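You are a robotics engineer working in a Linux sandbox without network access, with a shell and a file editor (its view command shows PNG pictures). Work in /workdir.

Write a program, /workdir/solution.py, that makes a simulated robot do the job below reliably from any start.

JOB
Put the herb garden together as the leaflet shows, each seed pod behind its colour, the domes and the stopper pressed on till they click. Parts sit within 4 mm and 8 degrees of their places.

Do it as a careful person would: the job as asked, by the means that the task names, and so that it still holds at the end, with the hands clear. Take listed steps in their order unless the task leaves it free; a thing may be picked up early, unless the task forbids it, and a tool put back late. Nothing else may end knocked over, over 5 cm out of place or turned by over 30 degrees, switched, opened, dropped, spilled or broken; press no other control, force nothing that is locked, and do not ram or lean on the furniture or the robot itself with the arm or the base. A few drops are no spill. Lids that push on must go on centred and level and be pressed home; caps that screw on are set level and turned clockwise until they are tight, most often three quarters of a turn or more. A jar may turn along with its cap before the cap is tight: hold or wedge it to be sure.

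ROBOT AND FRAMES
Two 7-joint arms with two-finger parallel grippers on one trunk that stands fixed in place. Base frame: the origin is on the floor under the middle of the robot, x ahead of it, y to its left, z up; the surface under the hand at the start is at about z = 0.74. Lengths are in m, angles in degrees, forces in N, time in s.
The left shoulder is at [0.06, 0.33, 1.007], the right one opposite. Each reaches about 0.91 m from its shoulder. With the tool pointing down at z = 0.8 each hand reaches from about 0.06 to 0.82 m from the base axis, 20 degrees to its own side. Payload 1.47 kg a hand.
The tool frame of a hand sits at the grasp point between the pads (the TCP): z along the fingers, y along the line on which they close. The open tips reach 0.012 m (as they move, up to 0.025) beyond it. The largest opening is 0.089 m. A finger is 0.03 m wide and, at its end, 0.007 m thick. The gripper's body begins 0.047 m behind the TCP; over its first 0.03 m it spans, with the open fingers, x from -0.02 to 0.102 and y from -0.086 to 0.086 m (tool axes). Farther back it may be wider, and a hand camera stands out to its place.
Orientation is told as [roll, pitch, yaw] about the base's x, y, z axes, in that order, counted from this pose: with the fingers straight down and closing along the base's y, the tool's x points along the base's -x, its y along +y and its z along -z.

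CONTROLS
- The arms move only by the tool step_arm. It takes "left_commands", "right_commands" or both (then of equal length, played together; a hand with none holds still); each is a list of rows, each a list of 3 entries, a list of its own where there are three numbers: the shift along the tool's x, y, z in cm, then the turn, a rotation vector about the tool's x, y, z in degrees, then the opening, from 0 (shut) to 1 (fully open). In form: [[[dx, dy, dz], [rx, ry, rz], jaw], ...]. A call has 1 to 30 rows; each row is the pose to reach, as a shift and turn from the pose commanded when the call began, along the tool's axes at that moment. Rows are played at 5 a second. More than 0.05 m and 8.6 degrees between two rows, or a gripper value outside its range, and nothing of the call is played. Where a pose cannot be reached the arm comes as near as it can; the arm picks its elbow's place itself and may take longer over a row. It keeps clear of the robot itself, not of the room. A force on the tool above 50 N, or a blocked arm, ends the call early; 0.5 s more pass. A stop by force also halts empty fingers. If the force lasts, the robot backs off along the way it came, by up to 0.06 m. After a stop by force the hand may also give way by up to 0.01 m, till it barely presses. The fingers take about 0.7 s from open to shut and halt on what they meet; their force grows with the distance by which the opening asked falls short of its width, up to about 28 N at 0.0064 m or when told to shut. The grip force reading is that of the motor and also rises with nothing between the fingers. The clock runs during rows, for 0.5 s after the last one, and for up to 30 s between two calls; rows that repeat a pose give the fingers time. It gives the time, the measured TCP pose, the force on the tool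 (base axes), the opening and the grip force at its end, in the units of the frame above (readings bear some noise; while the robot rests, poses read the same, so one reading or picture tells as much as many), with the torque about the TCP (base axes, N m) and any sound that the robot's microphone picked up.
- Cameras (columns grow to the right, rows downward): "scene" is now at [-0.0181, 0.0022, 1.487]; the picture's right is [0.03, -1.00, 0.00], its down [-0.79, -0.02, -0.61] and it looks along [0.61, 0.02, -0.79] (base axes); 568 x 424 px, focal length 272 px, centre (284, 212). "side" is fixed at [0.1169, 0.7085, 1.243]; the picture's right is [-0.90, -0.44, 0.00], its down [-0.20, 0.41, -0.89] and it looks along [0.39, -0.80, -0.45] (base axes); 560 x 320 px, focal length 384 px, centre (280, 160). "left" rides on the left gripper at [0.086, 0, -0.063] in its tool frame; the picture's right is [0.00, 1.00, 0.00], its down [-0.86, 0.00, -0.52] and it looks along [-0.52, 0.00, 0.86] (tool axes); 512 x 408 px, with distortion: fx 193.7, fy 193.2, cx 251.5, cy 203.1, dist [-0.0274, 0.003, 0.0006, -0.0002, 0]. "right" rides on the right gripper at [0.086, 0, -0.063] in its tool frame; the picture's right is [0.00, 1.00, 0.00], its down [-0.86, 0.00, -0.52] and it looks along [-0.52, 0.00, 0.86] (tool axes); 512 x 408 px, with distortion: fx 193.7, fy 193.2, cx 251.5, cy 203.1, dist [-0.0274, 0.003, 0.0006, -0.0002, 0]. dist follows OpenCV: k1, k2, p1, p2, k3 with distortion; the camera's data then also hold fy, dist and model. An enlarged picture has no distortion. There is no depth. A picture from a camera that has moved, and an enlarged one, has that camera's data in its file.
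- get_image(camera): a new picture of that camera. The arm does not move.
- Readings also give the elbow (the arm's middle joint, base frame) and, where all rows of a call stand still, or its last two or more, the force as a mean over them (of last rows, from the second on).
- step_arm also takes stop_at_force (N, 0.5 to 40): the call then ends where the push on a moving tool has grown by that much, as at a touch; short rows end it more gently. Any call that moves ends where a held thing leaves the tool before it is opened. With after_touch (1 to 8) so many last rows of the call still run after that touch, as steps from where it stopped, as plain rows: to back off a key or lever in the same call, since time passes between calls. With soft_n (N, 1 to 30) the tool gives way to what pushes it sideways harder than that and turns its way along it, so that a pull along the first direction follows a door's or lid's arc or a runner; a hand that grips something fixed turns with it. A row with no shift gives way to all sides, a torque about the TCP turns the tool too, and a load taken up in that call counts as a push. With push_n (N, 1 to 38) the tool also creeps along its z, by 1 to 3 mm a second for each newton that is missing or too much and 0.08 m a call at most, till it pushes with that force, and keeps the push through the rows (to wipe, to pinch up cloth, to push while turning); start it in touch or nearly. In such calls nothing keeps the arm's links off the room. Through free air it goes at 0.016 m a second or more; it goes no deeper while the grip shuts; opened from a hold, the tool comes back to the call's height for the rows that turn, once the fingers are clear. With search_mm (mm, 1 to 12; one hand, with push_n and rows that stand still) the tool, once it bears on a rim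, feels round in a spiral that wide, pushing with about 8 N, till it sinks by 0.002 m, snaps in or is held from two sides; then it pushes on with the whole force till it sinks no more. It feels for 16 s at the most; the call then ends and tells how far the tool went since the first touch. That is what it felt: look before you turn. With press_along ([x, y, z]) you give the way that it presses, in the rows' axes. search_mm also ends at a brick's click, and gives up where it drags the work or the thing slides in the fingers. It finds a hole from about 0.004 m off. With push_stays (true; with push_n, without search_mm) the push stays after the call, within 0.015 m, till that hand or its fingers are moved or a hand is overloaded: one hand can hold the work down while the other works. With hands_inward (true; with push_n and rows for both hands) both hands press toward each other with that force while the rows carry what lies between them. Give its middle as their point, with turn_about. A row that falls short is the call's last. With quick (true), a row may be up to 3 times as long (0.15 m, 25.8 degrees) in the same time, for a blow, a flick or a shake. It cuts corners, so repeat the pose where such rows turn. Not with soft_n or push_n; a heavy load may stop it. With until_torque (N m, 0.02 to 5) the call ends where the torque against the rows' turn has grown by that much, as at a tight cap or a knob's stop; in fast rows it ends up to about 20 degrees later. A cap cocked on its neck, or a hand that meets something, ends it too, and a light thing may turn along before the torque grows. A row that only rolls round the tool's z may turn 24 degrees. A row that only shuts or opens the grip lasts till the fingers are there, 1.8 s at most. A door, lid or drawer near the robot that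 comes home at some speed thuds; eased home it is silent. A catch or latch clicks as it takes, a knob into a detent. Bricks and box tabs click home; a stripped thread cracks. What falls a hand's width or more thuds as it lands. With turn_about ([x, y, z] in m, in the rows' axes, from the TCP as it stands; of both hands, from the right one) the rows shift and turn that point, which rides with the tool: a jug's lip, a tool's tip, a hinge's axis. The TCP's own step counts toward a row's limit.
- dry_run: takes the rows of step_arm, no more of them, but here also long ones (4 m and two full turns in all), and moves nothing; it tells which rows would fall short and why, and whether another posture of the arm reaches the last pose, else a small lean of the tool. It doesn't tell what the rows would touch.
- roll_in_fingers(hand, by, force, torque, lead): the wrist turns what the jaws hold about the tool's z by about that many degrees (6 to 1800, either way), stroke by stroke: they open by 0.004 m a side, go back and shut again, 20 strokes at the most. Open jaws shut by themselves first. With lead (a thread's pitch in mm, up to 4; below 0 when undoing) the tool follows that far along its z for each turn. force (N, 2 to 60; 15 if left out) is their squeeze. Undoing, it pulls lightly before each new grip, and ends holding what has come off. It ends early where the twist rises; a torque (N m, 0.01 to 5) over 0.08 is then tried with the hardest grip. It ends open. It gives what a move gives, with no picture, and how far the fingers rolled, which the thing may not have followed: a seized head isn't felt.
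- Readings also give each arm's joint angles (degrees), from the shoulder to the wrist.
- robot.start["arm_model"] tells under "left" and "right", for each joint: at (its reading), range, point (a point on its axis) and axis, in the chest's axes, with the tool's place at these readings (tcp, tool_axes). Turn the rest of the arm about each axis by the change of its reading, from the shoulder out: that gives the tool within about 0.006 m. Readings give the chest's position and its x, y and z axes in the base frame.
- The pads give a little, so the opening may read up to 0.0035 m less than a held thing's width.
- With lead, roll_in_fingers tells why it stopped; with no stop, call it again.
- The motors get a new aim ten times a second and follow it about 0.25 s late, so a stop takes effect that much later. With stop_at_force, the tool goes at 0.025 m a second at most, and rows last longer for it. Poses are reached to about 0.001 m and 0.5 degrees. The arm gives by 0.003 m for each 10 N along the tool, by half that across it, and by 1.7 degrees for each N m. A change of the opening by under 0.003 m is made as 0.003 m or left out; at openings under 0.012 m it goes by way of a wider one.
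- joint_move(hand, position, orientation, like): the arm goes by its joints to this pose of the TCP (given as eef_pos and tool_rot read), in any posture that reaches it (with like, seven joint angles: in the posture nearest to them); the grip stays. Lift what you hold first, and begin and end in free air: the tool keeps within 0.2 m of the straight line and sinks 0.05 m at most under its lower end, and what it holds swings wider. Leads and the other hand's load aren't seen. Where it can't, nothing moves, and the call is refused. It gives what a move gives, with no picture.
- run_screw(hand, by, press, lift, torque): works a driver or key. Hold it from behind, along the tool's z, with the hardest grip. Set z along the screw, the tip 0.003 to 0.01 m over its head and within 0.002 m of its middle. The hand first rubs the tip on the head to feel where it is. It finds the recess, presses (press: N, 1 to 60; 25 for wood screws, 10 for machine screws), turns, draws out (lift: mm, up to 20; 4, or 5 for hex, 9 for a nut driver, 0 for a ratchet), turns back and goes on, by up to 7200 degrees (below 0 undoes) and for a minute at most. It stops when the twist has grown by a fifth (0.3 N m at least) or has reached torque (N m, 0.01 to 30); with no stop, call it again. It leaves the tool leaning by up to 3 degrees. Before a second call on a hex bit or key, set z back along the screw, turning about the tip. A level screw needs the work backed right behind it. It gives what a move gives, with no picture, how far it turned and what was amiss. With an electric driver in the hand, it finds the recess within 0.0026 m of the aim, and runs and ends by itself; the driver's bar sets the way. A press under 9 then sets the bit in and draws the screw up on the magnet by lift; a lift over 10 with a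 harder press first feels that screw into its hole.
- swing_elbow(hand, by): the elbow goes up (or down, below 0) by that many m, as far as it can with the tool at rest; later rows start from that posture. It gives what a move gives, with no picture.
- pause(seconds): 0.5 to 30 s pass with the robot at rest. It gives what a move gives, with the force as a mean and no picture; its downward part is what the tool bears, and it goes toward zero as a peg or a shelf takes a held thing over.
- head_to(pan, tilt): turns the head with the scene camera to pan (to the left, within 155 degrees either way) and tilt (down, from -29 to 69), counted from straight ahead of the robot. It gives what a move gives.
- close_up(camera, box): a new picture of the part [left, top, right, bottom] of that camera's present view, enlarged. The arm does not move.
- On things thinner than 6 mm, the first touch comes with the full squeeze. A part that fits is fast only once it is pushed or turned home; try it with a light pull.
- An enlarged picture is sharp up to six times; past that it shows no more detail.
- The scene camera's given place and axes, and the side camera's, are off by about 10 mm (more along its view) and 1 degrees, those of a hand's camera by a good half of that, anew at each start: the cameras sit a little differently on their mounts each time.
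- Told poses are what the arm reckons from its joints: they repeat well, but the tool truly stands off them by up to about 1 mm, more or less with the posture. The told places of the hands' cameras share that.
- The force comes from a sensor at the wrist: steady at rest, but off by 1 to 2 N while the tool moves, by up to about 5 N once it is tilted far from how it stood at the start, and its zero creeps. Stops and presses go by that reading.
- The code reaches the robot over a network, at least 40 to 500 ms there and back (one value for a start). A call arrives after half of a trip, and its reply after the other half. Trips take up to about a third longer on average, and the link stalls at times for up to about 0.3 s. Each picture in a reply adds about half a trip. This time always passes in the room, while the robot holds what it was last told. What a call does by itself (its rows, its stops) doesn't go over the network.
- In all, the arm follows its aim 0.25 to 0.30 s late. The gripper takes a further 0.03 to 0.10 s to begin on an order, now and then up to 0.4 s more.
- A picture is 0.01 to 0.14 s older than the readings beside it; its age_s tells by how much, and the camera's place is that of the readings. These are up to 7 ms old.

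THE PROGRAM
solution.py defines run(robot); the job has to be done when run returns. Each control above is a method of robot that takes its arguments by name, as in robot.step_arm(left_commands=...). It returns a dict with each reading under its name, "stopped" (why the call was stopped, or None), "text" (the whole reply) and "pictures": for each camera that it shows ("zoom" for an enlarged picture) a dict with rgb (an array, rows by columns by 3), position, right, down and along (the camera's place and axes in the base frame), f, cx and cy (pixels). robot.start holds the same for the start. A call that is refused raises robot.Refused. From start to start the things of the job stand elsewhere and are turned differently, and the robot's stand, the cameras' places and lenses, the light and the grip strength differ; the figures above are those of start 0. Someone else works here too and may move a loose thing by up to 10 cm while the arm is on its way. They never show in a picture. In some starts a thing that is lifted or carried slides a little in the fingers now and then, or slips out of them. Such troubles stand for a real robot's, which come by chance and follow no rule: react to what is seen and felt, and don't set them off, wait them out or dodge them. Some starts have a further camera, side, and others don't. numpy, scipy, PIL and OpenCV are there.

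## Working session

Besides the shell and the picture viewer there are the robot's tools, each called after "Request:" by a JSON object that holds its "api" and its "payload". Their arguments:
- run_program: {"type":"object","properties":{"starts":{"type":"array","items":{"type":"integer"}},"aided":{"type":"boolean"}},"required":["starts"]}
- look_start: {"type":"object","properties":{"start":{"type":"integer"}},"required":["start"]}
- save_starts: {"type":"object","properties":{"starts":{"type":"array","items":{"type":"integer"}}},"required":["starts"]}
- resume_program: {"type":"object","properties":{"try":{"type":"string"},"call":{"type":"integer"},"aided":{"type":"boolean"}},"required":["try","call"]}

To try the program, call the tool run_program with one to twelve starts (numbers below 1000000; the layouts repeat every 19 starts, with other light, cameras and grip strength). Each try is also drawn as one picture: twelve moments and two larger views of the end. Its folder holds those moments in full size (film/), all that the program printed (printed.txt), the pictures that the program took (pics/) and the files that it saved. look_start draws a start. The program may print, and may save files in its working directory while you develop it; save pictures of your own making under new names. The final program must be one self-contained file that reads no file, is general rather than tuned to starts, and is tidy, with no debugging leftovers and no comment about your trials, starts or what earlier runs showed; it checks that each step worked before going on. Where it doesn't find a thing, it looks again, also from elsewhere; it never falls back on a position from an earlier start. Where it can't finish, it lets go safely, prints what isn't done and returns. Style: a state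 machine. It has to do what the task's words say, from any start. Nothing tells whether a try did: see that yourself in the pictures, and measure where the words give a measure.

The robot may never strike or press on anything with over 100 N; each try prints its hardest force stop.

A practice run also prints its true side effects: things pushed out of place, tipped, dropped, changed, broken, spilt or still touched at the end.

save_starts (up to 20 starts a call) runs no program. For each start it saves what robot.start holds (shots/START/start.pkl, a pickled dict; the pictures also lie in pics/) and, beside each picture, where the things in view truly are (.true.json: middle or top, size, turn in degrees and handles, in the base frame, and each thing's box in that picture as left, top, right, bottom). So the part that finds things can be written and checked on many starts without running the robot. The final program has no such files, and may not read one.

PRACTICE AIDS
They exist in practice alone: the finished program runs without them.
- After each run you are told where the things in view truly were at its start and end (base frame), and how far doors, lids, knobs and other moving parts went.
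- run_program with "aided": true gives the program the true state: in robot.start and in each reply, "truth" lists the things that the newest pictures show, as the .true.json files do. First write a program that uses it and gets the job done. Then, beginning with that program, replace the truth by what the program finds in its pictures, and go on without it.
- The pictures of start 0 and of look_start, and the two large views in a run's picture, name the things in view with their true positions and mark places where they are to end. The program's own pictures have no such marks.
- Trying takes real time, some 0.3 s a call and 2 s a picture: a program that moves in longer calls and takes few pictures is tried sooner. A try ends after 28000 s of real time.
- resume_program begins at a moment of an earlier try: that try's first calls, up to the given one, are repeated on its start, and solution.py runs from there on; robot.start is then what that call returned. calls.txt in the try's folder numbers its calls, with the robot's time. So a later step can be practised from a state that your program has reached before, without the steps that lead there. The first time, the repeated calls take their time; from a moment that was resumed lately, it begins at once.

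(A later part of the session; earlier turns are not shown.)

Request:
{"api": "run_program", "payload": {"starts": [57,67,39,46,49,51,52,53], "aided": true}}

```text
start 57: the program ran to its end; ended at 762 s after 501 calls; force stops 0; side effects: none; picture: runs/036_start57/film.png
truly, at the start (base frame, m): herb garden tank middle [0.582, -0.07, 0.775], turned -90.0 degrees; filter cartridge middle [0.623, 0.33, 0.77], turned -87.0 degrees; grow deck middle [0.519, 0.191, 0.76], turned 3.0 degrees; net basket middle [0.396, 0.317, 0.766], turned -87.0 degrees; basil seed pod middle [0.388, -0.4, 0.772], turned -91.0 degrees; net basket middle [0.472, 0.321, 0.766], turned -87.0 degrees; chive seed pod middle [0.389, -0.275, 0.772], turned -91.0 degrees; net basket middle [0.548, 0.326, 0.766], turned -87.0 degrees; thyme seed pod middle [0.388, -0.337, 0.772], turned -91.0 degrees; lamp post middle [0.509, -0.484, 0.752], turned -91.0 degrees; grow lamp middle [0.54, -0.393, 0.761], turned 179.0 degrees; sprouting dome middle [0.633, -0.275, 0.761], turned -91.0 degrees; sprouting dome middle [0.556, -0.274, 0.761], turned -91.0 degrees; sprouting dome middle [0.466, -0.273, 0.761], turned -91.0 degrees; filler stopper middle [0.457, -0.429, 0.755], turned -91.0 degrees; brown parts tray middle [0.51, -0.372, 0.747], turned -91.0 degrees
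truly, at the end (base frame, m): herb garden tank middle [0.591, -0.069, 0.775], turned -90.0 degrees; filter cartridge middle [0.599, -0.032, 0.773], turned 108.0 degrees; grow deck middle [0.577, -0.069, 0.818], turned -90.0 degrees; net basket middle [0.566, -0.144, 0.804], turned -43.0 degrees; basil seed pod middle [0.566, 0.005, 0.814], turned -30.0 degrees; net basket middle [0.566, 0.005, 0.804], turned -118.0 degrees; chive seed pod middle [0.567, -0.069, 0.814], turned -75.0 degrees; net basket middle [0.566, -0.07, 0.804], turned -104.0 degrees; thyme seed pod middle [0.566, -0.145, 0.814], turned -76.0 degrees; lamp post middle [0.649, -0.069, 0.865], turned -90.0 degrees; grow lamp middle [0.603, -0.069, 0.948], turned -90.0 degrees; sprouting dome middle [0.566, -0.07, 0.834], turned -60.0 degrees; sprouting dome middle [0.566, -0.144, 0.834], turned -75.0 degrees; sprouting dome middle [0.566, 0.005, 0.834], turned -60.0 degrees; filler stopper middle [0.608, -0.181, 0.817], turned -60.0 degrees; brown parts tray middle [0.51, -0.372, 0.747], turned -91.0 degrees
[377] post: no hand can take the part to its place
[393] post: no hand can take the part to its place
[419] post: no hand can take the part to its place
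[499] The herb garden is put together.

start 67: the program ran to its end; ended at 749 s after 457 calls; force stops 0; side effects: none; picture: runs/036_start67/film.png
truly, at the start (base frame, m): herb garden tank middle [0.524, -0.078, 0.775], turned 10.0 degrees; filter cartridge middle [0.642, 0.295, 0.77], turned -93.0 degrees; grow deck middle [0.523, 0.168, 0.76], turned -3.0 degrees; net basket middle [0.415, 0.307, 0.766], turned -93.0 degrees; basil seed pod middle [0.398, -0.417, 0.772], turned -89.0 degrees; net basket middle [0.491, 0.303, 0.766], turned -93.0 degrees; chive seed pod middle [0.395, -0.292, 0.772], turned -89.0 degrees; net basket middle [0.567, 0.299, 0.766], turned -93.0 degrees; thyme seed pod middle [0.396, -0.354, 0.772], turned -89.0 degrees; lamp post middle [0.522, -0.497, 0.752], turned -89.0 degrees; grow lamp middle [0.55, -0.405, 0.761], turned -179.0 degrees; sprouting dome middle [0.655, -0.301, 0.761], turned -3.0 degrees; sprouting dome middle [0.562, -0.286, 0.761], turned -89.0 degrees; sprouting dome middle [0.472, -0.288, 0.761], turned -89.0 degrees; filler stopper middle [0.468, -0.444, 0.755], turned -89.0 degrees; brown parts tray middle [0.519, -0.385, 0.747], turned -89.0 degrees
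truly, at the end (base frame, m): herb garden tank middle [0.532, -0.075, 0.775], turned 10.0 degrees; filter cartridge middle [0.494, -0.073, 0.773], turned -144.0 degrees; grow deck middle [0.534, -0.088, 0.818], turned 10.0 degrees; net basket middle [0.609, -0.086, 0.804], turned 153.0 degrees; basil seed pod middle [0.46, -0.11, 0.814], turned -76.0 degrees; net basket middle [0.534, -0.098, 0.804], turned -125.0 degrees; chive seed pod middle [0.534, -0.098, 0.814], turned -65.0 degrees; net basket middle [0.46, -0.111, 0.804], turned -159.0 degrees; thyme seed pod middle [0.608, -0.087, 0.814], turned -64.0 degrees; lamp post middle [0.522, -0.017, 0.865], turned 10.0 degrees; grow lamp middle [0.53, -0.063, 0.948], turned 10.0 degrees; sprouting dome middle [0.609, -0.086, 0.834], turned 22.0 degrees; sprouting dome middle [0.46, -0.111, 0.834], turned -65.0 degrees; sprouting dome middle [0.534, -0.098, 0.834], turned -64.0 degrees; filler stopper middle [0.639, -0.039, 0.817], turned -80.0 degrees; brown parts tray middle [0.519, -0.385, 0.747], turned -89.0 degrees
[159] chive basket: the fingers met something on their way down
[455] The herb garden is put together.

start 39: the program ran to its end; ended at 782 s after 463 calls; force stops 0; side effects: none; picture: runs/036_start39/film.png
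truly, at the start (base frame, m): herb garden tank middle [0.504, 0.152, 0.775], turned 22.0 degrees; filter cartridge middle [0.649, 0.527, 0.77], turned -88.0 degrees; grow deck middle [0.541, 0.39, 0.76], turned 2.0 degrees; net basket middle [0.422, 0.519, 0.766], turned -88.0 degrees; basil seed pod middle [0.411, -0.224, 0.772], turned -85.0 degrees; net basket middle [0.498, 0.522, 0.766], turned -88.0 degrees; chive seed pod middle [0.4, -0.099, 0.772], turned -85.0 degrees; net basket middle [0.574, 0.524, 0.766], turned -88.0 degrees; thyme seed pod middle [0.406, -0.161, 0.772], turned -85.0 degrees; lamp post middle [0.54, -0.294, 0.752], turned -85.0 degrees; grow lamp middle [0.562, -0.201, 0.761], turned -175.0 degrees; sprouting dome middle [0.643, -0.074, 0.761], turned -85.0 degrees; sprouting dome middle [0.566, -0.081, 0.761], turned -85.0 degrees; sprouting dome middle [0.476, -0.089, 0.761], turned -85.0 degrees; filler stopper middle [0.483, -0.245, 0.755], turned -85.0 degrees; brown parts tray middle [0.539, 0.445, 0.747], turned -88.0 degrees
truly, at the end (base frame, m): herb garden tank middle [0.507, 0.153, 0.775], turned 22.0 degrees; filter cartridge middle [0.47, 0.146, 0.773], turned -156.0 degrees; grow deck middle [0.512, 0.14, 0.818], turned 22.0 degrees; net basket middle [0.446, 0.103, 0.804], turned -158.0 degrees; basil seed pod middle [0.445, 0.103, 0.814], turned -63.0 degrees; net basket middle [0.515, 0.13, 0.804], turned -143.0 degrees; chive seed pod middle [0.515, 0.13, 0.814], turned -62.0 degrees; net basket middle [0.585, 0.16, 0.804], turned -94.0 degrees; thyme seed pod middle [0.585, 0.159, 0.814], turned -47.0 degrees; lamp post middle [0.485, 0.207, 0.865], turned 22.0 degrees; grow lamp middle [0.503, 0.164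, 0.948], turned 22.0 degrees; sprouting dome middle [0.585, 0.16, 0.834], turned -62.0 degrees; sprouting dome middle [0.515, 0.13, 0.834], turned -62.0 degrees; sprouting dome middle [0.446, 0.103, 0.834], turned -63.0 degrees; filler stopper middle [0.604, 0.211, 0.817], turned -33.0 degrees; brown parts tray middle [0.539, 0.445, 0.747], turned -88.0 degrees
[342] stopper: the place is out of reach with this hold
[342] stopper: the place is out of reach with this hold
[411] post: the part rests another way than it seemed
[461] The herb garden is put together.

start 46: the program ran to its end; ended at 771 s after 446 calls; force stops 0; side effects: none; picture: runs/036_start46/film.png
truly, at the start (base frame, m): herb garden tank middle [0.559, -0.004, 0.775], turned 173.0 degrees; filter cartridge middle [0.643, 0.341, 0.77], turned -88.0 degrees; grow deck middle [0.536, 0.204, 0.76], turned 2.0 degrees; net basket middle [0.416, 0.333, 0.766], turned -88.0 degrees; basil seed pod middle [0.412, -0.446, 0.772], turned -82.0 degrees; net basket middle [0.492, 0.335, 0.766], turned -88.0 degrees; chive seed pod middle [0.395, -0.322, 0.772], turned -82.0 degrees; net basket middle [0.568, 0.338, 0.766], turned -88.0 degrees; thyme seed pod middle [0.404, -0.383, 0.772], turned -82.0 degrees; lamp post middle [0.544, -0.51, 0.752], turned -82.0 degrees; grow lamp middle [0.562, -0.416, 0.761], turned -172.0 degrees; sprouting dome middle [0.643, -0.277, 0.761], turned 104.0 degrees; sprouting dome middle [0.56, -0.296, 0.761], turned -82.0 degrees; sprouting dome middle [0.471, -0.308, 0.761], turned -82.0 degrees; filler stopper middle [0.485, -0.464, 0.755], turned -82.0 degrees; brown parts tray middle [0.534, 0.259, 0.747], turned -88.0 degrees
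truly, at the end (base frame, m): herb garden tank middle [0.562, -0.004, 0.775], turned 173.0 degrees; filter cartridge middle [0.599, -0.018, 0.774], turned 3.0 degrees; grow deck middle [0.563, 0.01, 0.818], turned 173.0 degrees; net basket middle [0.489, 0.028, 0.804], turned -125.0 degrees; basil seed pod middle [0.638, 0.01, 0.814], turned 16.0 degrees; net basket middle [0.638, 0.01, 0.804], turned -143.0 degrees; chive seed pod middle [0.566, 0.019, 0.814], turned -116.0 degrees; net basket middle [0.565, 0.019, 0.804], turned -82.0 degrees; thyme seed pod middle [0.489, 0.029, 0.814], turned -28.0 degrees; lamp post middle [0.554, -0.062, 0.865], turned 173.0 degrees; grow lamp middle [0.561, -0.016, 0.948], turned 173.0 degrees; sprouting dome middle [0.638, 0.01, 0.834], turned 127.0 degrees; sprouting dome middle [0.565, 0.019, 0.834], turned -74.0 degrees; sprouting dome middle [0.489, 0.028, 0.834], turned -49.0 degrees; filler stopper middle [0.448, -0.007, 0.817], turned -111.0 degrees; brown parts tray middle [0.529, -0.399, 0.747], turned -82.0 degrees
[97] deck: the fingers met something on their way down
[397] refused joint_move it found no way there; nothing moved
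[443] The herb garden is put together.

start 49: the program ran to its end; ended at 731 s after 456 calls; force stops 0; side effects: none; picture: runs/036_start49/film.png
truly, at the start (base frame, m): herb garden tank middle [0.508, 0.042, 0.775], turned 142.0 degrees; filter cartridge middle [0.619, 0.428, 0.77], turned -88.0 degrees; grow deck middle [0.511, 0.292, 0.76], turned 2.0 degrees; net basket middle [0.392, 0.421, 0.766], turned -88.0 degrees; basil seed pod middle [0.406, -0.306, 0.772], turned -90.0 degrees; net basket middle [0.468, 0.424, 0.766], turned -88.0 degrees; chive seed pod middle [0.405, -0.181, 0.772], turned -90.0 degrees; net basket middle [0.544, 0.426, 0.766], turned -88.0 degrees; thyme seed pod middle [0.405, -0.243, 0.772], turned -90.0 degrees; lamp post middle [0.528, -0.388, 0.752], turned -90.0 degrees; grow lamp middle [0.558, -0.296, 0.761], turned -180.0 degrees; sprouting dome middle [0.649, -0.177, 0.761], turned -90.0 degrees; sprouting dome middle [0.572, -0.177, 0.761], turned -90.0 degrees; sprouting dome middle [0.463, -0.181, 0.761], turned -24.0 degrees; filler stopper middle [0.476, -0.334, 0.755], turned -90.0 degrees; brown parts tray middle [0.528, -0.276, 0.747], turned -90.0 degrees
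truly, at the end (base frame, m): herb garden tank middle [0.511, 0.043, 0.775], turned 141.0 degrees; filter cartridge middle [0.536, 0.012, 0.773], turned -37.0 degrees; grow deck middle [0.52, 0.054, 0.818], turned 141.0 degrees; net basket middle [0.468, 0.108, 0.804], turned -129.0 degrees; basil seed pod middle [0.584, 0.014, 0.814], turned -38.0 degrees; net basket middle [0.585, 0.013, 0.804], turned -127.0 degrees; chive seed pod middle [0.526, 0.06, 0.814], turned -99.0 degrees; net basket middle [0.526, 0.06, 0.804], turned -121.0 degrees; thyme seed pod middle [0.468, 0.108, 0.814], turned -54.0 degrees; lamp post middle [0.474, -0.002, 0.865], turned 141.0 degrees; grow lamp middle [0.504, 0.033, 0.948], turned 141.0 degrees; sprouting dome middle [0.468, 0.108, 0.834], turned -53.0 degrees; sprouting dome middle [0.585, 0.013, 0.834], turned -69.0 degrees; sprouting dome middle [0.526, 0.06, 0.834], turned -34.0 degrees; filler stopper middle [0.413, 0.1, 0.817], turned -5.0 degrees; brown parts tray middle [0.51, 0.347, 0.747], turned -88.0 degrees
[425] lamp: the part does not go in
[440] lamp: the part does not go in
[454] The herb garden is put together.

start 51: the program ran to its end; ended at 743 s after 473 calls; force stops 0; side effects: none; picture: runs/036_start51/film.png
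truly, at the start (base frame, m): herb garden tank middle [0.523, -0.053, 0.775], turned 35.0 degrees; filter cartridge middle [0.648, 0.331, 0.77], turned -89.0 degrees; grow deck middle [0.537, 0.197, 0.76], turned 1.0 degrees; net basket middle [0.421, 0.329, 0.766], turned -89.0 degrees; basil seed pod middle [0.401, -0.403, 0.772], turned -88.0 degrees; net basket middle [0.497, 0.329, 0.766], turned -89.0 degrees; chive seed pod middle [0.396, -0.278, 0.772], turned -88.0 degrees; net basket middle [0.573, 0.33, 0.766], turned -89.0 degrees; thyme seed pod middle [0.398, -0.34, 0.772], turned -88.0 degrees; lamp post middle [0.526, -0.48, 0.752], turned -88.0 degrees; grow lamp middle [0.552, -0.388, 0.761], turned -178.0 degrees; sprouting dome middle [0.64, -0.265, 0.761], turned -88.0 degrees; sprouting dome middle [0.563, -0.268, 0.761], turned -88.0 degrees; sprouting dome middle [0.473, -0.272, 0.761], turned -88.0 degrees; filler stopper middle [0.472, -0.428, 0.755], turned -88.0 degrees; brown parts tray middle [0.521, -0.368, 0.747], turned -88.0 degrees
truly, at the end (base frame, m): herb garden tank middle [0.529, -0.05, 0.775], turned 34.0 degrees; filter cartridge middle [0.494, -0.065, 0.773], turned -146.0 degrees; grow deck middle [0.537, -0.062, 0.818], turned 34.0 degrees; net basket middle [0.604, -0.027, 0.804], turned -130.0 degrees; basil seed pod middle [0.479, -0.113, 0.814], turned -53.0 degrees; net basket middle [0.542, -0.071, 0.804], turned -131.0 degrees; chive seed pod middle [0.541, -0.071, 0.814], turned -84.0 degrees; net basket middle [0.48, -0.114, 0.804], turned -145.0 degrees; thyme seed pod middle [0.604, -0.028, 0.814], turned -49.0 degrees; lamp post middle [0.496, -0.002, 0.865], turned 34.0 degrees; grow lamp middle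 [0.522, -0.04, 0.948], turned 34.0 degrees; sprouting dome middle [0.604, -0.027, 0.834], turned -68.0 degrees; sprouting dome middle [0.542, -0.071, 0.834], turned -68.0 degrees; sprouting dome middle [0.48, -0.114, 0.834], turned -68.0 degrees; filler stopper middle [0.612, 0.027, 0.817], turned -69.0 degrees; brown parts tray middle [0.521, -0.368, 0.747], turned -88.0 degrees
[97] deck: the part is not where it was
[118] deck: the part rests another way than it seemed
[471] The herb garden is put together.

start 52: the program ran to its end; ended at 832 s after 435 calls; force stops 0; side effects: none; picture: runs/036_start52/film.png
truly, at the start (base frame, m): herb garden tank middle [0.665, 0.029, 0.775], turned -162.0 degrees; filter cartridge middle [0.735, 0.431, 0.77], turned -87.0 degrees; grow deck middle [0.63, 0.292, 0.76], turned 3.0 degrees; net basket middle [0.508, 0.418, 0.766], turned -87.0 degrees; basil seed pod middle [0.491, -0.283, 0.772], turned -94.0 degrees; net basket middle [0.584, 0.423, 0.766], turned -87.0 degrees; chive seed pod middle [0.499, -0.158, 0.772], turned -94.0 degrees; net basket middle [0.66, 0.427, 0.766], turned -87.0 degrees; thyme seed pod middle [0.495, -0.22, 0.772], turned -94.0 degrees; lamp post middle [0.607, -0.373, 0.752], turned -94.0 degrees; grow lamp middle [0.643, -0.284, 0.761], turned 176.0 degrees; sprouting dome middle [0.743, -0.172, 0.761], turned -94.0 degrees; sprouting dome middle [0.666, -0.166, 0.761], turned -94.0 degrees; sprouting dome middle [0.576, -0.16, 0.761], turned -94.0 degrees; filler stopper middle [0.559, -0.315, 0.755], turned -94.0 degrees; brown parts tray middle [0.615, -0.261, 0.747], turned -94.0 degrees
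truly, at the end (base frame, m): herb garden tank middle [0.671, 0.028, 0.775], turned -162.0 degrees; filter cartridge middle [0.71, 0.031, 0.773], turned -158.0 degrees; grow deck middle [0.666, 0.04, 0.818], turned -162.0 degrees; net basket middle [0.663, 0.049, 0.804], turned -128.0 degrees; basil seed pod middle [0.734, 0.072, 0.814], turned -60.0 degrees; net basket middle [0.733, 0.073, 0.804], turned -116.0 degrees; chive seed pod middle [0.663, 0.048, 0.814], turned -76.0 degrees; net basket middle [0.591, 0.026, 0.804], turned -99.0 degrees; thyme seed pod middle [0.592, 0.026, 0.814], turned -76.0 degrees; lamp post middle [0.689, -0.028, 0.865], turned -162.0 degrees; grow lamp middle [0.675, 0.016, 0.948], turned -162.0 degrees; sprouting dome middle [0.663, 0.049, 0.834], turned -46.0 degrees; sprouting dome middle [0.591, 0.026, 0.834], turned -75.0 degrees; sprouting dome middle [0.733, 0.073, 0.834], turned -74.0 degrees; filler stopper middle [0.569, -0.024, 0.817], turned -68.0 degrees
[376] refused joint_move it found no way there; nothing moved
[395] lamp: there is no clear way for the right hand
[395] lamp: there is no clear way for the right hand
[432] The herb garden is put together.

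start 53: the program ran to its end; ended at 717 s after 450 calls; force stops 0; side effects: none; picture: runs/036_start53/film.png
truly, at the start (base frame, m): herb garden tank middle [0.602, -0.02, 0.775], turned 17.0 degrees; filter cartridge middle [0.682, 0.427, 0.77], turned -86.0 degrees; grow deck middle [0.579, 0.287, 0.76], turned 4.0 degrees; net basket middle [0.456, 0.413, 0.766], turned -86.0 degrees; basil seed pod middle [0.47, -0.329, 0.772], turned -88.0 degrees; net basket middle [0.532, 0.418, 0.766], turned -86.0 degrees; chive seed pod middle [0.466, -0.204, 0.772], turned -88.0 degrees; net basket middle [0.608, 0.422, 0.766], turned -86.0 degrees; thyme seed pod middle [0.468, -0.266, 0.772], turned -88.0 degrees; lamp post middle [0.595, -0.407, 0.752], turned -88.0 degrees; grow lamp middle [0.622, -0.315, 0.761], turned -178.0 degrees; sprouting dome middle [0.728, -0.21, 0.761], turned 76.0 degrees; sprouting dome middle [0.614, -0.191, 0.761], turned -115.0 degrees; sprouting dome middle [0.528, -0.218, 0.761], turned 78.0 degrees; filler stopper middle [0.541, -0.355, 0.755], turned -88.0 degrees; brown parts tray middle [0.591, -0.295, 0.747], turned -88.0 degrees
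truly, at the end (base frame, m): herb garden tank middle [0.61, -0.017, 0.775], turned 17.0 degrees; filter cartridge middle [0.572, -0.02, 0.773], turned -144.0 degrees; grow deck middle [0.613, -0.031, 0.818], turned 17.0 degrees; net basket middle [0.544, -0.063, 0.804], turned -162.0 degrees; basil seed pod middle [0.544, -0.062, 0.814], turned -71.0 degrees; net basket middle [0.687, -0.019, 0.804], turned -132.0 degrees; chive seed pod middle [0.615, -0.039, 0.814], turned -71.0 degrees; net basket middle [0.615, -0.04, 0.804], turned -130.0 degrees; thyme seed pod middle [0.687, -0.019, 0.814], turned -71.0 degrees; lamp post middle [0.592, 0.039, 0.865], turned -163.0 degrees; grow lamp middle [0.606, -0.006, 0.948], turned 17.0 degrees; sprouting dome middle [0.687, -0.019, 0.834], turned 94.0 degrees; sprouting dome middle [0.615, -0.04, 0.834], turned -99.0 degrees; sprouting dome middle [0.544, -0.063, 0.834], turned 95.0 degrees; filler stopper middle [0.711, 0.032, 0.817], turned 66.0 degrees; brown parts tray middle [0.576, 0.342, 0.747], turned -86.0 degrees
[274] basil dome: the part is not where it was
[398] refused joint_move it found no way there; nothing moved
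[398] refused joint_move it found no way there; nothing moved
[398] refused joint_move it found no way there; nothing moved
[445] The herb garden is put together.
```

```bash
cd /workdir/runs; grep -n "" 036_start57/log.txt | sed -n '1,30p' | cut -c1-260; echo ...; awk '/== stopper/{f=1} f' 036_start57/log.txt | cut -c1-260 | head -120
```

```text
1:    23 calibrate DECK    q0.87 n238 d[-3.07 -0.11 -1.55  0.44  0.11  0.05]
2:    23 calibrate DECK    q0.88 n238 d[ 0.41  0.04 -1.61 -0.15  0.14 -0.04]
3:    23 calibrate DECK    q0.89 n421 d[5.52 7.06 1.36 0.27 0.43 0.19]
4:    23 calibrate DECK    q0.92 n422 d[-0.08  1.75 -0.69 -0.13  0.32 -0.04]
5:    23 calibrate DECK    q0.92 n437 d[ 0.38  0.73  1.51 -0.43  0.26  0.1 ]
6:    23 calibrate DECK    q0.91 n422 d[ 4.63 -2.71  1.11 -0.22 -0.33  0.19]
7:    23 calibrate DECK    q0.89 n424 d[ 9.28  0.5   2.24  0.6  -0.41  0.22]
8:    mount [-1.02 -3.35 -1.13] [ 0.25 -0.04 -0.74] gap 0.30
9:    23 calibrate DECK    q0.87 n238 d[ 0.06 -0.2  -0.37  0.19 -0.   -0.03]
10:    23 calibrate DECK    q0.88 n238 d[-0.1  -0.02 -0.11 -0.03 -0.   -0.02]
11:    23 calibrate DECK    q0.89 n421 d[ 0.11  0.03  0.15 -0.09  0.15  0.06]
12:    23 calibrate DECK    q0.92 n422 d[-0.08  0.06  0.2  -0.06  0.04 -0.05]
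13:    23 calibrate DECK    q0.92 n437 d[ 0.17 -0.08  0.35 -0.07 -0.04 -0.03]
14:    23 calibrate DECK    q0.91 n422 d[ 0.07  0.11 -0.11  0.08 -0.08  0.06]
15:    23 calibrate DECK    q0.89 n424 d[ 0.   -0.29 -0.26  0.21  0.07 -0.01]
16:    mount [-1.03 -3.37 -1.14] [ 0.24 -0.04 -0.74] gap 0.31
17:    23 calibrate DECK    q0.86 n238 d[ 0.04 -0.1  -0.23  0.1   0.   -0.03]
18:    23 calibrate DECK    q0.87 n238 d[-0.12 -0.03 -0.07 -0.02  0.   -0.02]
19:    23 calibrate DECK    q0.89 n421 d[ 0.09  0.03  0.13 -0.06  0.11  0.05]
20:    23 calibrate DECK    q0.92 n422 d[-0.09  0.05  0.19 -0.04  0.04 -0.04]
21:    23 calibrate DECK    q0.92 n437 d[ 0.16 -0.09  0.33 -0.04 -0.03 -0.02]
22:    23 calibrate DECK    q0.91 n422 d[ 0.08  0.12 -0.11  0.04 -0.07  0.05]
23:    23 calibrate DECK    q0.88 n424 d[-0.   -0.28 -0.29  0.14  0.05 -0.  ]
24:    mount [-1.03 -3.38 -1.14] [ 0.24 -0.04 -0.73] gap 0.31
25:    47 calibrate LAMP    q0.88 n98 d[-0.71  0.35  2.29  0.04 -0.01 -0.07]
26:    47 calibrate LAMP    q0.63 n100 d[ 0.54 -1.92  3.03  0.02 -0.16  0.13]
27:    47 calibrate LAMP    q0.86 n258 d[-14.62   1.17   0.69   0.35  -0.06   0.05]
28:    47 calibrate LAMP    q0.89 n249 d[-1.15 -0.76  3.96 -0.29  0.1  -0.01]
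29:    47 calibrate LAMP    q0.89 n229 d[ 0.68  0.47  1.29 -0.11  0.11  0.01]
30:    47 calibrate LAMP    q0.92 n252 d[ 0.79 11.18  0.54  0.09  0.02  0.05]
...
  == stopper right at [ 456.91 -428.33  754.95] heading -75 lean 0
    355 approach STOPPER q0.72 n139 d[ 0.32 -0.35  0.49  0.    0.    0.  ]
    355 approach STOPPER q0.72 n138 d[ 0.32 -0.32  0.53  0.35  0.    0.  ]
    355 approach STOPPER q0.43 n112 d[-0.58  1.84  1.19  0.    0.    0.  ]
    357 grasp    lower False -> -0.2 F[ 0.5 -0.7  0. ]
    358 grasp    STOPPER q0.74 n143 d[ 0.15 -0.04  0.13  0.    0.    0.  ]
    358 grasp    STOPPER q0.75 n143 d[ 0.07  0.14 -0.    0.43  0.28  0.  ]
    358 grasp    STOPPER q0.40 n107 d[-0.93  3.02  2.1   0.    0.    0.  ]
    361 grasp    lift True dF[-0.1  0.1 -0.6]
    call 361 width 24.9
    call 364 place heading -45 lean 0 [ 15.  23.   0. 100.  -0.  57.  61.]
    365 align    STOPPER q0.75 n119 d[ 0.02  0.51 -0.52 -0.    0.07 -0.  ]
    365 align    STOPPER q0.76 n119 d[-0.06  0.51 -0.6   0.01  0.48 -0.  ]
    365 align    DECK    q0.69 n222 d[ 0.32  1.38 -0.31  0.    0.    0.02]
    368 align    STOPPER q0.79 n190 d[ 0.57 -0.2   0.84  0.04  0.09  0.  ]
    368 align    STOPPER q0.79 n190 d[ 0.54 -0.2   0.81  0.1   0.35 -0.01]
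    368 align    DECK    q0.66 n344 d[1.54 0.29 0.47 0.   0.   0.28]
    370 align    STOPPER q0.79 n188 d[-0.34  0.13  0.39  0.03  0.06  0.  ]
    370 align    STOPPER q0.79 n187 d[-0.37  0.13  0.37  0.07  0.22  0.  ]
    370 align    DECK    q0.56 n474 d[ 1.33  0.57  0.07 -0.    0.    0.4 ]
    372 insert   lower True -> 9.6 F[ 0.8 -0.5  0.2]
    call 373 step_arm heard snap stopped None
    374 insert   press 21 idle[ 0.5 -0.7 -0.7] moved[-0.1  0.3 -1.1] F[ 0.1 -1.   2.1]
    377 check    STOPPER q0.72 n169 d[-0.32  0.11  0.73  0.05  0.09  0.  ]
    377 check    STOPPER q0.72 n169 d[-0.31  0.1   0.78  0.08  0.1   0.  ]
[377 556s cpu73] choose
post: no hand can take the part to its place
[377 556s cpu73] recover
[379 559s cpu73] survey
    393 survey   LAMP    q0.73 n198 d[-0.15  0.12 -0.09  0.    0.    0.03]
    393 survey   DECK    q0.72 n527 d[-0.74  0.5   0.    0.   -0.   -0.28]
    393 survey   DECK    q0.53 n469 d[3.2  0.02 0.   0.   0.   0.02]
    393 survey   DECK    q0.36 n504 d[ 0.93  0.17 -0.    0.    0.   -0.14]
    stock tank[590 -69 775]t0 lamp[ 540 -392  762]t0 post[748  54 752]t90 ['basil', 'chive', 'thyme']
[393 577s cpu80] choose
post: no hand can take the part to its place
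[393 577s cpu84] recover
[393 577s cpu84] survey
    419 survey   LAMP    q0.71 n359 d[-0.5   0.05  0.01  0.    0.    0.06]
    419 survey   DECK    q0.75 n951 d[-0.5   0.41 -0.    0.    0.   -0.25]
    419 survey   DECK    q0.75 n951 d[ 0.04 -0.04  0.   -0.    0.   -0.03]
    419 survey   DECK    q0.43 n1107 d[-0.03  0.2   0.    0.    0.   -0.05]
    stock tank[590 -69 775]t0 lamp[ 540 -392  762]t0 post[748  57 752]t90 ['basil', 'chive', 'thyme']
[419 618s cpu99] choose
post: no hand can take the part to its place
[419 618s cpu104] recover
[419 618s cpu104] survey
    445 survey   LAMP    q0.71 n362 d[-0.66  0.02  0.42  0.    0.    0.07]
    445 survey   DECK    q0.75 n953 d[-0.32  0.3  -0.    0.    0.   -0.27]
    445 survey   DECK    q0.75 n953 d[ 0.04 -0.03  0.    0.    0.   -0.03]
    445 survey   DECK    q0.44 n1109 d[-0.11  0.18  0.    0.    0.   -0.05]
    stock tank[590 -69 775]t0 lamp[ 540 -392  762]t0 post[ 508 -483  752]t90 ['basil', 'chive', 'thyme']
[445 668s cpu118] choose
  == post right at [ 508.35 -482.82  752.  ] heading 180 lean 45
    450 approach POST    q0.86 n161 d[-0.84  0.14  0.    0.    0.    0.1 ]
    450 approach POST    q0.86 n161 d[-0.84  0.14  0.    0.    0.    0.1 ]
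    450 approach POST    q0.52 n156 d[ 3.97 -3.43  0.    0.    0.   -0.12]
    452 grasp    lower False -> -0.2 F[ 0.6 -0.7 -0.9]
    453 grasp    POST    q0.84 n154 d[-0.66 -0.04  0.    0.    0.    0.15]
    453 grasp    POST    q0.84 n154 d[-0.66 -0.04  0.    0.    0.    0.15]
    453 grasp    POST    q0.48 n148 d[ 7.   -3.28  0.    0.    0.    0.2 ]
    456 grasp    lift True dF[ 0.   0.3 -0.4]
    call 456 width 24.0
    call 459 place heading -180 lean -45 [  26.   10.    1.  117.  -59.   21. -104.]
    460 feel     POST    q0.67 n121 d[ 0.   -0.51  1.59 -0.13  0.    0.  ]
    460 feel     POST    q0.67 n121 d[ 0.   -0.41  0.21 -0.19  0.61  0.03]
    460 feel     TANK    q0.76 n95 d[0.39 0.28 0.   0.   0.   0.08]
    462 feel     lower True -> 14.4 F[ 1.1 -0.3  0. ]
    465 align    POST    q0.72 n119 d[ 0.    0.02  0.52 -0.01  0.   -0.01]
    465 align    POST    q0.74 n120 d[ 0.    0.03 -0.79 -0.01  0.6   0.01]
    465 align    TANK    q0.74 n81 d[ 0.58  0.48  0.    0.    0.   -0.07]
    468 align    POST    q0.73 n137 d[ 0.   -0.06 -0.35 -0.01 -0.   -0.03]
    468 align    POST    q0.80 n140 d[ 0.    1.75 -3.66 -0.84  1.47  0.49]
    468 align    TANK    q0.81 n183 d[ 0.93  0.49  0.    0.    0.   -0.04]
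    470 align    POST    q0.74 n137 d[ 0.   -0.1   0.05 -0.    0.   -0.03]
    470 align    POST    q0.80 n140 d[ 0.    1.78 -3.13 -0.88  1.41  0.55]
    470 align    TANK    q0.81 n319 d[ 0.97  0.51  0.    0.    0.   -0.14]
    472 align    POST    q0.74 n137 d[ 0.    0.08 -0.    0.02  0.   -0.03]
    472 align    POST    q0.80 n140 d[ 0.    1.92 -3.22 -0.83  1.42  0.53]
    472 align    TANK    q0.81 n439 d[ 0.99  0.49  0.    0.    0.   -0.13]
    474 insert   lower True -> 7.3 F[ 0.8 -0.6  0.3]
    477 check    POST    q0.76 n123 d[-0.04 -0.75 -0.51 -0.   -0.1   0.03]
    477 check    POST    q0.75 n123 d[ 0.11 -0.91 -0.4   0.01 -0.29 -1.53]
[477 727s cpu121] choose
  == lamp right at [ 539.7  -391.59  761.74] heading -1 lean 10
    481 approach LAMP    q0.87 n201 d[ 0.14 -0.14  0.06  0.   -0.   -0.04]
    481 approach LAMP    q0.88 n202 d[ 0.41 -0.14  0.64 -0.49  0.51  0.2 ]
    481 approach LAMP    q0.42 n146 d[ 0.61 -0.18  0.08  0.    0.   -0.55]
    483 grasp    lower False -> 0.2 F[ 0.8 -1.1 -0.3]
    484 grasp    LAMP    q0.77 n171 d[-0.14  0.3  -0.21  0.    0.   -0.1 ]
    484 grasp    LAMP    q0.79 n173 d[ 0.14  0.5   0.1  -0.5   0.25  0.1 ]
    484 grasp    LAMP    q0.33 n156 d[-1.   -0.11 -0.52  0.    0.    0.69]
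    487 grasp    lift True dF[-0.2  0.2 -1.1]
    call 487 width 26.8
    call 490 place heading 91 lean 10 [ 19.  35.   3.  59.   8.  83. -70.]
    491 align    LAMP    q0.80 n136 d[ 1.67  0.72 -0.45 -0.09  0.02  0.44]
    491 align    LAMP    q0.82 n138 d[ 1.87  0.84 -0.34 -0.23  0.31  0.58]
    491 align    LAMP    q0.82 n153 d[ 2.02  1.06 -0.24 -0.42  0.55  0.68]
    491 align    POST    q0.68 n67 d[-0.75  0.65 -0.04 -0.02 -0.14  0.02]
    494 align    LAMP    q0.83 n108 d[ 0.1  -0.29  0.87  0.06  0.01  0.07]
    494 align    LAMP    q0.85 n109 d[ 0.23 -0.44 -0.02  0.15  1.68  0.04]
    494 align    LAMP    q0.87 n112 d[ 0.39 -0.35 -0.86 -0.84  3.21  0.69]
    494 align    POST    q0.75 n198 d[ 0.03  0.37 -0.    0.01  0.11  0.  ]
    496 insert   lower True -> 7.0 F[ 1.  -0.6 -0.1]
    499 check    LAMP    q0.79 n158 d[-2.91 -0.18 -0.32 -0.51 -2.34  0.42]
    499 check    LAMP    q0.80 n156 d[-2.99 -0.08 -0.02 -0.58 -2.64  0.46]
[499 758s cpu123] choose
[499 758s cpu123] finish
The herb garden is put together.
```

```bash
cd /workdir/runs && awk '/== stopper/{f=1} f' 036_start39/log.txt | cut -c1-220 | head -110
```

```text
  == stopper left at [ 483.34 -246.01  755.13] heading -75 lean 10
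    336 approach STOPPER q0.72 n139 d[0.36 1.03 0.19 0.   0.   0.  ]
    336 approach STOPPER q0.72 n139 d[ 0.31  1.05  0.16  0.07  0.38 -0.  ]
    336 approach STOPPER q0.42 n114 d[-0.57  3.07  1.34  0.    0.    0.  ]
    338 grasp    lower False -> -3.7 F[-0.9  0.   0.6]
    339 grasp    STOPPER q0.74 n140 d[ 0.11  0.1  -0.04  0.    0.    0.  ]
    339 grasp    STOPPER q0.76 n140 d[ 0.03  0.29 -0.18  0.55  0.33  0.  ]
    339 grasp    STOPPER q0.41 n107 d[-0.72  2.84  2.43 -0.   -0.    0.  ]
    342 grasp    lift True dF[ 0.1  0.  -0.4]
    call 342 width 24.4
stopper: the place is out of reach with this hold
[342 578s cpu69] recover
stopper: the place is out of reach with this hold
[342 578s cpu69] recover
[342 578s cpu69] put_aside
    346 put_aside lower True -> 9.1 F[-0.4  0.   1. ]
[348 590s cpu70] survey
    374 survey   LAMP    q0.71 n536 d[-0.1  -0.58 -0.05 -0.    0.    0.01]
    374 survey   POST    q0.71 n217 d[0.34 0.4  2.8  0.   0.   0.03]
    374 survey   STOPPER q0.68 n112 d[ 0.41 -0.72  0.   -0.    0.    0.01]
    374 survey   DECK    q0.62 n921 d[ 0.33 -0.23  0.    0.    0.    0.07]
    374 survey   DECK    q0.34 n1026 d[ 0.03  0.11  0.    0.    0.   -0.16]
    374 survey   DECK    q0.62 n921 d[0.2  0.16 0.   0.   0.   0.27]
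    stock tank[506 152 775]t0 lamp[ 562 -202  762]t0 post[ 539 -296  756]t90 stopper[596  -8 751]t0 ['basil', 'chive', 'thyme']
[374 627s cpu76] choose
  == stopper left at [596.   -8.  750.8] heading -136 lean 0
    379 approach STOPPER q0.65 n140 d[ 0.13 -1.04  0.04  0.    0.    0.  ]
    379 approach STOPPER q0.66 n139 d[ 0.2  -1.02 -0.    0.21 -0.38  0.  ]
    379 approach STOPPER q0.47 n109 d[ 2.56 -2.42  0.65  0.    0.    0.  ]
    381 grasp    lower False -> 1.4 F[-1.7 -0.1  2.7]
    382 grasp    STOPPER q0.75 n138 d[-0.03 -0.51  0.1   0.    0.    0.  ]
    382 grasp    STOPPER q0.75 n139 d[ 0.11 -0.57  0.02 -0.14 -0.34  0.  ]
    382 grasp    STOPPER q0.29 n104 d[ 3.5  -2.3   1.93  0.    0.    0.  ]
    385 grasp    lift True dF[ 0.9 -0.2 -2.7]
    call 385 width 24.4
    call 388 place heading -113 lean 0 [  11.   20.    1.  104.    0.   55. -100.]
    389 align    STOPPER q0.72 n114 d[-0.07  0.51  0.15 -0.05  0.02  0.  ]
    389 align    STOPPER q0.72 n111 d[-0.11  0.51  0.12 -0.2   0.18  0.  ]
    389 align    DECK    q0.83 n280 d[0.45 0.01 0.02 0.   0.   0.07]
    392 align    STOPPER q0.81 n180 d[-0.04  0.01  0.23 -0.11  0.03  0.  ]
    392 align    STOPPER q0.81 n180 d[-0.06  0.01  0.22 -0.3   0.11  0.01]
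    392 align    DECK    q0.82 n404 d[0.52 0.02 0.07 0.   0.   0.07]
    394 insert   lower True -> 8.9 F[-0.8 -0.2  0.7]
    396 insert   press 21 idle[-0.8 -0.6  0.1] moved[ 0.4  0.1 -0.1] F[-0.4  0.   0.7]
    399 check    STOPPER q0.69 n170 d[-0.16 -0.09  1.77 -0.12 -0.22  0.  ]
    399 check    STOPPER q0.69 n170 d[-0.17 -0.16  1.87 -0.17 -0.26  0.  ]
[399 673s cpu79] press
    402 press    lower True -> 5.1 F[-0.9 -0.3  0.6]
    call 403 step_arm heard snap stopped None
    404 press    press 30 idle[-1.2 -0.4 -0.1] moved[-0.6  0.2 -1. ] F[-1.1  0.1  0.6]
    407 check    STOPPER q0.69 n168 d[ 0.36  0.19  0.35  0.08 -0.31  0.  ]
    407 check    STOPPER q0.69 n168 d[ 0.38  0.2   0.35  0.11 -0.38  0.  ]
[407 686s cpu79] choose
  == post left at [ 539.   -296.46  755.7 ] heading 5 lean 50
    411 approach POST    q0.53 n150 d[ 3.38  1.91  0.    0.    0.   -0.06]
    411 approach POST    q0.53 n150 d[ 3.38  1.91  0.    0.    0.   -0.06]
    411 approach POST    q0.84 n154 d[-1.78 -1.42  0.    0.    0.   -0.02]
post: the part rests another way than it seemed
[411 696s cpu80] recover
[411 696s cpu80] choose
  == post left at [ 540.64 -294.89  752.  ] heading 5 lean 55
    414 approach POST    q0.84 n154 d[ 0.14 -0.19  0.    0.    0.   -0.02]
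    414 approach POST    q0.84 n154 d[ 0.14 -0.19  0.    0.    0.   -0.02]
    414 approach POST    q0.52 n150 d[ 5.52 -3.72  0.    0.    0.    0.03]
    416 grasp    lower False -> 0.1 F[-1.1 -0.3  0.6]
    417 grasp    POST    q0.75 n148 d[ 0.12 -0.31  0.    0.    0.    0.04]
    417 grasp    POST    q0.75 n148 d[ 0.12 -0.31  0.    0.    0.    0.04]
    417 grasp    POST    q0.53 n143 d[ 8.9   2.47  0.    0.    0.   -0.06]
    420 grasp    lift True dF[ 0.   0.1 -0.8]
    call 420 width 24.0
    call 423 place heading 113 lean -35 [  4. -18.  -3. 140.  41.  51.  89.]
    424 feel     POST    q0.63 n113 d[ 0.    0.8   1.66 -0.09  0.    0.01]
    424 feel     POST    q0.71 n112 d[ 0.    1.15  3.62 -0.27 -0.75  0.25]
    424 feel     TANK    q0.60 n233 d[-0.42  1.38  0.    0.    0.   -0.42]
    426 feel     lower True -> 16.6 F[-1.2  0.1  0.7]
    429 align    POST    q0.58 n117 d[ 0.    0.41 -0.78 -0.02  0.   -0.  ]
    429 align    POST    q0.68 n116 d[ 0.    0.88  2.4  -0.24 -1.19 -0.17]
    429 align    TANK    q0.73 n207 d[-0.38  1.06  0.    0.    0.   -0.72]
    432 align    POST    q0.78 n166 d[ 0.   -0.31  0.95  0.05  0.    0.  ]
    432 align    POST    q0.86 n164 d[ 0.   -0.71  3.    0.3  -0.76 -0.23]
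    432 align    TANK    q0.65 n380 d[-0.21  1.07  0.    0.    0.   -0.74]
    434 insert   lower True -> 6.8 F[-1.3 -0.1  0.9]
    437 check    POST    q0.69 n125 d[-0.52  0.99  0.24  0.16 -0.2  -0.06]
    437 check    POST    q0.70 n126 d[-1.29  2.79  0.19  0.83  0.09 -0.09]
[437 735s cpu82] choose
  == lamp right at [ 561.6  -202.07  762.37] heading 5 lean -20
    443 approach LAMP    q0.79 n219 d[ 0.34  0.24 -1.86 -0.    0.   -0.11]
    443 approach LAMP    q0.85 n223 d[ 0.53  0.32 -1.69 -0.32  0.59  0.29]
    443 approach LAMP    q0.32 n189 d[ 0.98  0.17 -0.79  0.    0.    0.47]
    445 grasp    lower False -> -0.1 F[0.5 0.2 0.3]
    446 grasp    LAMP    q0.73 n188 d[-0.12  0.99  0.59  0.    0.   -0.  ]
    446 grasp    LAMP    q0.81 n174 d[-0.58  0.79  0.39  0.27  0.44  0.43]
    446 grasp    LAMP    q0.33 n162 d[-0.16  0.59  0.18  0.    0.   -0.32]
    449 grasp    lift True dF[ 0.   0.  -1.4]
    call 449 width 26.8
    call 452 place heading -158 lean -20 [  54.   29.    2.   71.  -13.   63. -142.]
    453 align    LAMP    q0.67 n211 d[ 0.41  1.32 -0.03  0.08  0.08  0.15]
    453 align    LAMP    q0.68 n210 d[ 0.31  1.18 -0.19  0.17  0.32  0.4 ]
    453 align    LAMP    q0.69 n209 d[ 0.27  1.18 -0.27  0.2   0.41  0.49]
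    453 align    POST    q0.73 n85 d[ 0.29 -0.98 -0.16  0.04 -0.26 -0.04]
    456 align    LAMP    q0.73 n241 d[-0.64 -0.53  0.21  0.2   0.14 -0.3 ]
    456 align    LAMP    q0.75 n241 d[-0.82 -0.64 -0.07  0.06  1.26  0.  ]
    456 align    LAMP    q0.74 n241 d[-0.84 -0.66 -0.09  0.06  1.31  0.02]
    456 align    POST    q0.78 n149 d[ 0.48 -0.73 -0.37  0.02 -0.37 -0.1 ]
    458 insert   lower True -> 6.1 F[0.5 0.3 0.4]
    461 check    LAMP    q0.80 n190 d[ 0.34 -2.75 -0.42  2.37  0.59  0.56]
    461 check    LAMP    q0.79 n191 d[ 0.31 -2.79 -0.38  2.44  0.57  0.61]
[461 776s cpu85] choose
[461 776s cpu85] finish
The herb garden is put together.
```

```bash
cd /workdir/runs && sed -n '332,346p' 036_start39/calls.txt | cut -c1-400; grep -n "stock" 036_start57/log.txt | cut -c1-500; ls 036_start57/pics | head -60 | tr '\n' ' '; cat ../dev/rp.py; for d in 036_start*; do echo $d $(grep "grasp    lower" $d/log.txt | awk '{print $6}' | tr '\n' ' '); done
```

```text
332 562.5 s step_arm
333 562.8 s close_up
334 566.9 s joint_move
335 568.5 s step_arm
336 568.8 s close_up
337 570.1 s step_arm
338 573.1 s step_arm
339 573.3 s close_up
340 575.5 s step_arm
341 577.2 s step_arm
342 578.4 s step_arm
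343 580.2 s step_arm
344 582.5 s joint_move
345 584.9 s step_arm
346 587.3 s step_arm
52:    stock tank[582 -70 775]t0 deck[519 192 761]t0 lamp[ 540 -392  762]t0 post[591 541 752]t90 filter[624 331 770]t0 basket[549 326 766]t0 basket[473 322 766]t0 basket[397 317 766]t0 basil[ 387 -399  772]t0 chive[ 389 -274  773]t0 thyme[ 388 -336  773]t0 stopper[ 457 -428  755]t0 dome[ 633 -273  761]t0 dome[ 555 -272  761]t0 dome[ 466 -272  760]t0 ['basil', 'chive', 'thyme']
131:    stock tank[587 -71 775]t0 lamp[ 540 -392  762]t0 post[591 541 752]t90 basket[549 326 766]t0 basket[473 322 766]t0 basket[397 317 766]t0 basil[ 387 -399  772]t0 chive[ 389 -274  773]t0 thyme[ 388 -336  773]t0 stopper[ 457 -428  755]t0 dome[ 633 -273  761]t0 dome[ 555 -272  761]t0 dome[ 466 -272  760]t0 ['basil', 'chive', 'thyme']
374:    stock tank[590 -69 775]t0 lamp[ 540 -392  762]t0 post[748  54 752]t90 ['basil', 'chive', 'thyme']
383:    stock tank[590 -69 775]t0 lamp[ 540 -392  762]t0 post[748  57 752]t90 ['basil', 'chive', 'thyme']
392:    stock tank[590 -69 775]t0 lamp[ 540 -392  762]t0 post[ 508 -483  752]t90 ['basil', 'chive', 'thyme']
000_left.json 000_left.png 000_right.json 000_right.png 000_scene.json 000_scene.png 000_side.json 000_side.png 006_zoom.json 006_zoom.png 009_zoom.json 009_zoom.png 013_zoom.json 013_zoom.png 017_zoom.json 017_zoom.png 020_zoom.json 020_zoom.png 024_zoom.json 024_zoom.png 027_zoom.json 027_zoom.png 033_zoom.json 033_zoom.png 037_zoom.json 037_zoom.png 042_zoom.json 042_zoom.png 046_zoom.json 046_zoom.png 049_zoom.json 049_zoom.png 053_zoom.json 053_zoom.png 056_zoom.json 056_zoom.png 060_zoom.json 060_zoom.png 063_zoom.json 063_zoom.png 069_zoom.json 069_zoom.png 073_zoom.json 073_zoom.png 077_zoom.json 077_zoom.png 081_zoom.json 081_zoom.png 089_zoom.json 089_zoom.png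 093_zoom.json 093_zoom.png 095_zoom.json 095_zoom.png 103_zoom.json 103_zoom.png 112_zoom.json 112_zoom.png 116_zoom.json 116_zoom.png from data import *
import glob,json
MOUNTS=pickle.load(open('/workdir/dev/M.pkl','rb'))
class Run:
    def __init__(s,name):
        s.dir=sorted(glob.glob(f'/workdir/runs/{name}*'))[0]; s.t=pickle.load(open(s.dir+'/trace.pkl','rb')); s.cache={}
        s.files=sorted(glob.glob(s.dir+'/pics/*_zoom.png'),key=lambda f:int(f.split('/')[-1].split('_')[0])); s.ns=sorted(s.t['views'])
    def view(s,n):
        if n not in s.cache:
            d=dict(s.t['views'][n]); d['rgb']=cv2.imread(s.files[s.ns.index(n)])[...,::-1]
            m,w,l=s.t['hands'][d['side']]; m=MOUNTS.get((s.dir.split('/')[-1],d['side']),m); h=FakeHand(d['T'],d['w'],m); h.wood=w; h.lens=l; h.side=d['side']
            v=View(d,h); v.n=n; v.truth=d['truth']; s.cache[n]=v
        return s.cache[n]
    def fits(s,state=None,name=None): return [f for f in s.t['fits'] if state in (None,f['state']) and name in (None,f['name'])]
    def refit(s,f,**kw):
        a=dict(views=[s.view(n) for n in f['views']],shape=globals()[f['name']],guess=f['guess'],spread=f['spread'],frame=f['frame'],others=[Thing(KINDS[k],T) for k,T in f['others']]); a.update(kw)
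        return Fit(**a)
036_start39 0.3 -0.2 -0.6 0.0 -0.2 -0.1 -0.1 -0.4 0.1 -0.3 0.2 -3.7 1.4 0.1 -0.1
036_start46 0.1 14.6 0.4 0.4 0.2 0.0 -0.2 -0.4 -0.2 0.4 0.1 -0.2 -0.0 0.3 -0.4
036_start49 0.2 0.3 0.1 -0.3 0.2 0.1 -0.3 0.1 0.5 0.2 -0.2 -0.2 -0.1 0.1
036_start51 0.2 0.1 -0.1 0.2 -0.3 0.1 0.1 0.3 -0.5 -0.5 -0.4 0.3 -0.2 0.5 0.1
036_start52 -0.2 -0.1 0.0 0.1 0.1 -0.3 -0.1 -0.2 -0.5 -0.5 0.7 0.2 0.1 0.3
036_start53 0.3 -0.4 -0.1 0.1 -0.6 -0.1 0.2 0.1 -0.3 -0.0 -0.0 0.0 0.3 -0.3 0.0
036_start57 -0.7 0.3 0.2 0.2 -0.2 -0.0 0.0 0.2 0.2 0.3 -0.6 -0.2 -0.2 0.2
036_start67 -0.2 0.2 0.1 8.5 -0.4 0.1 0.1 -0.2 0.3 0.0 0.0 0.4 -0.0 -0.2 0.2
```

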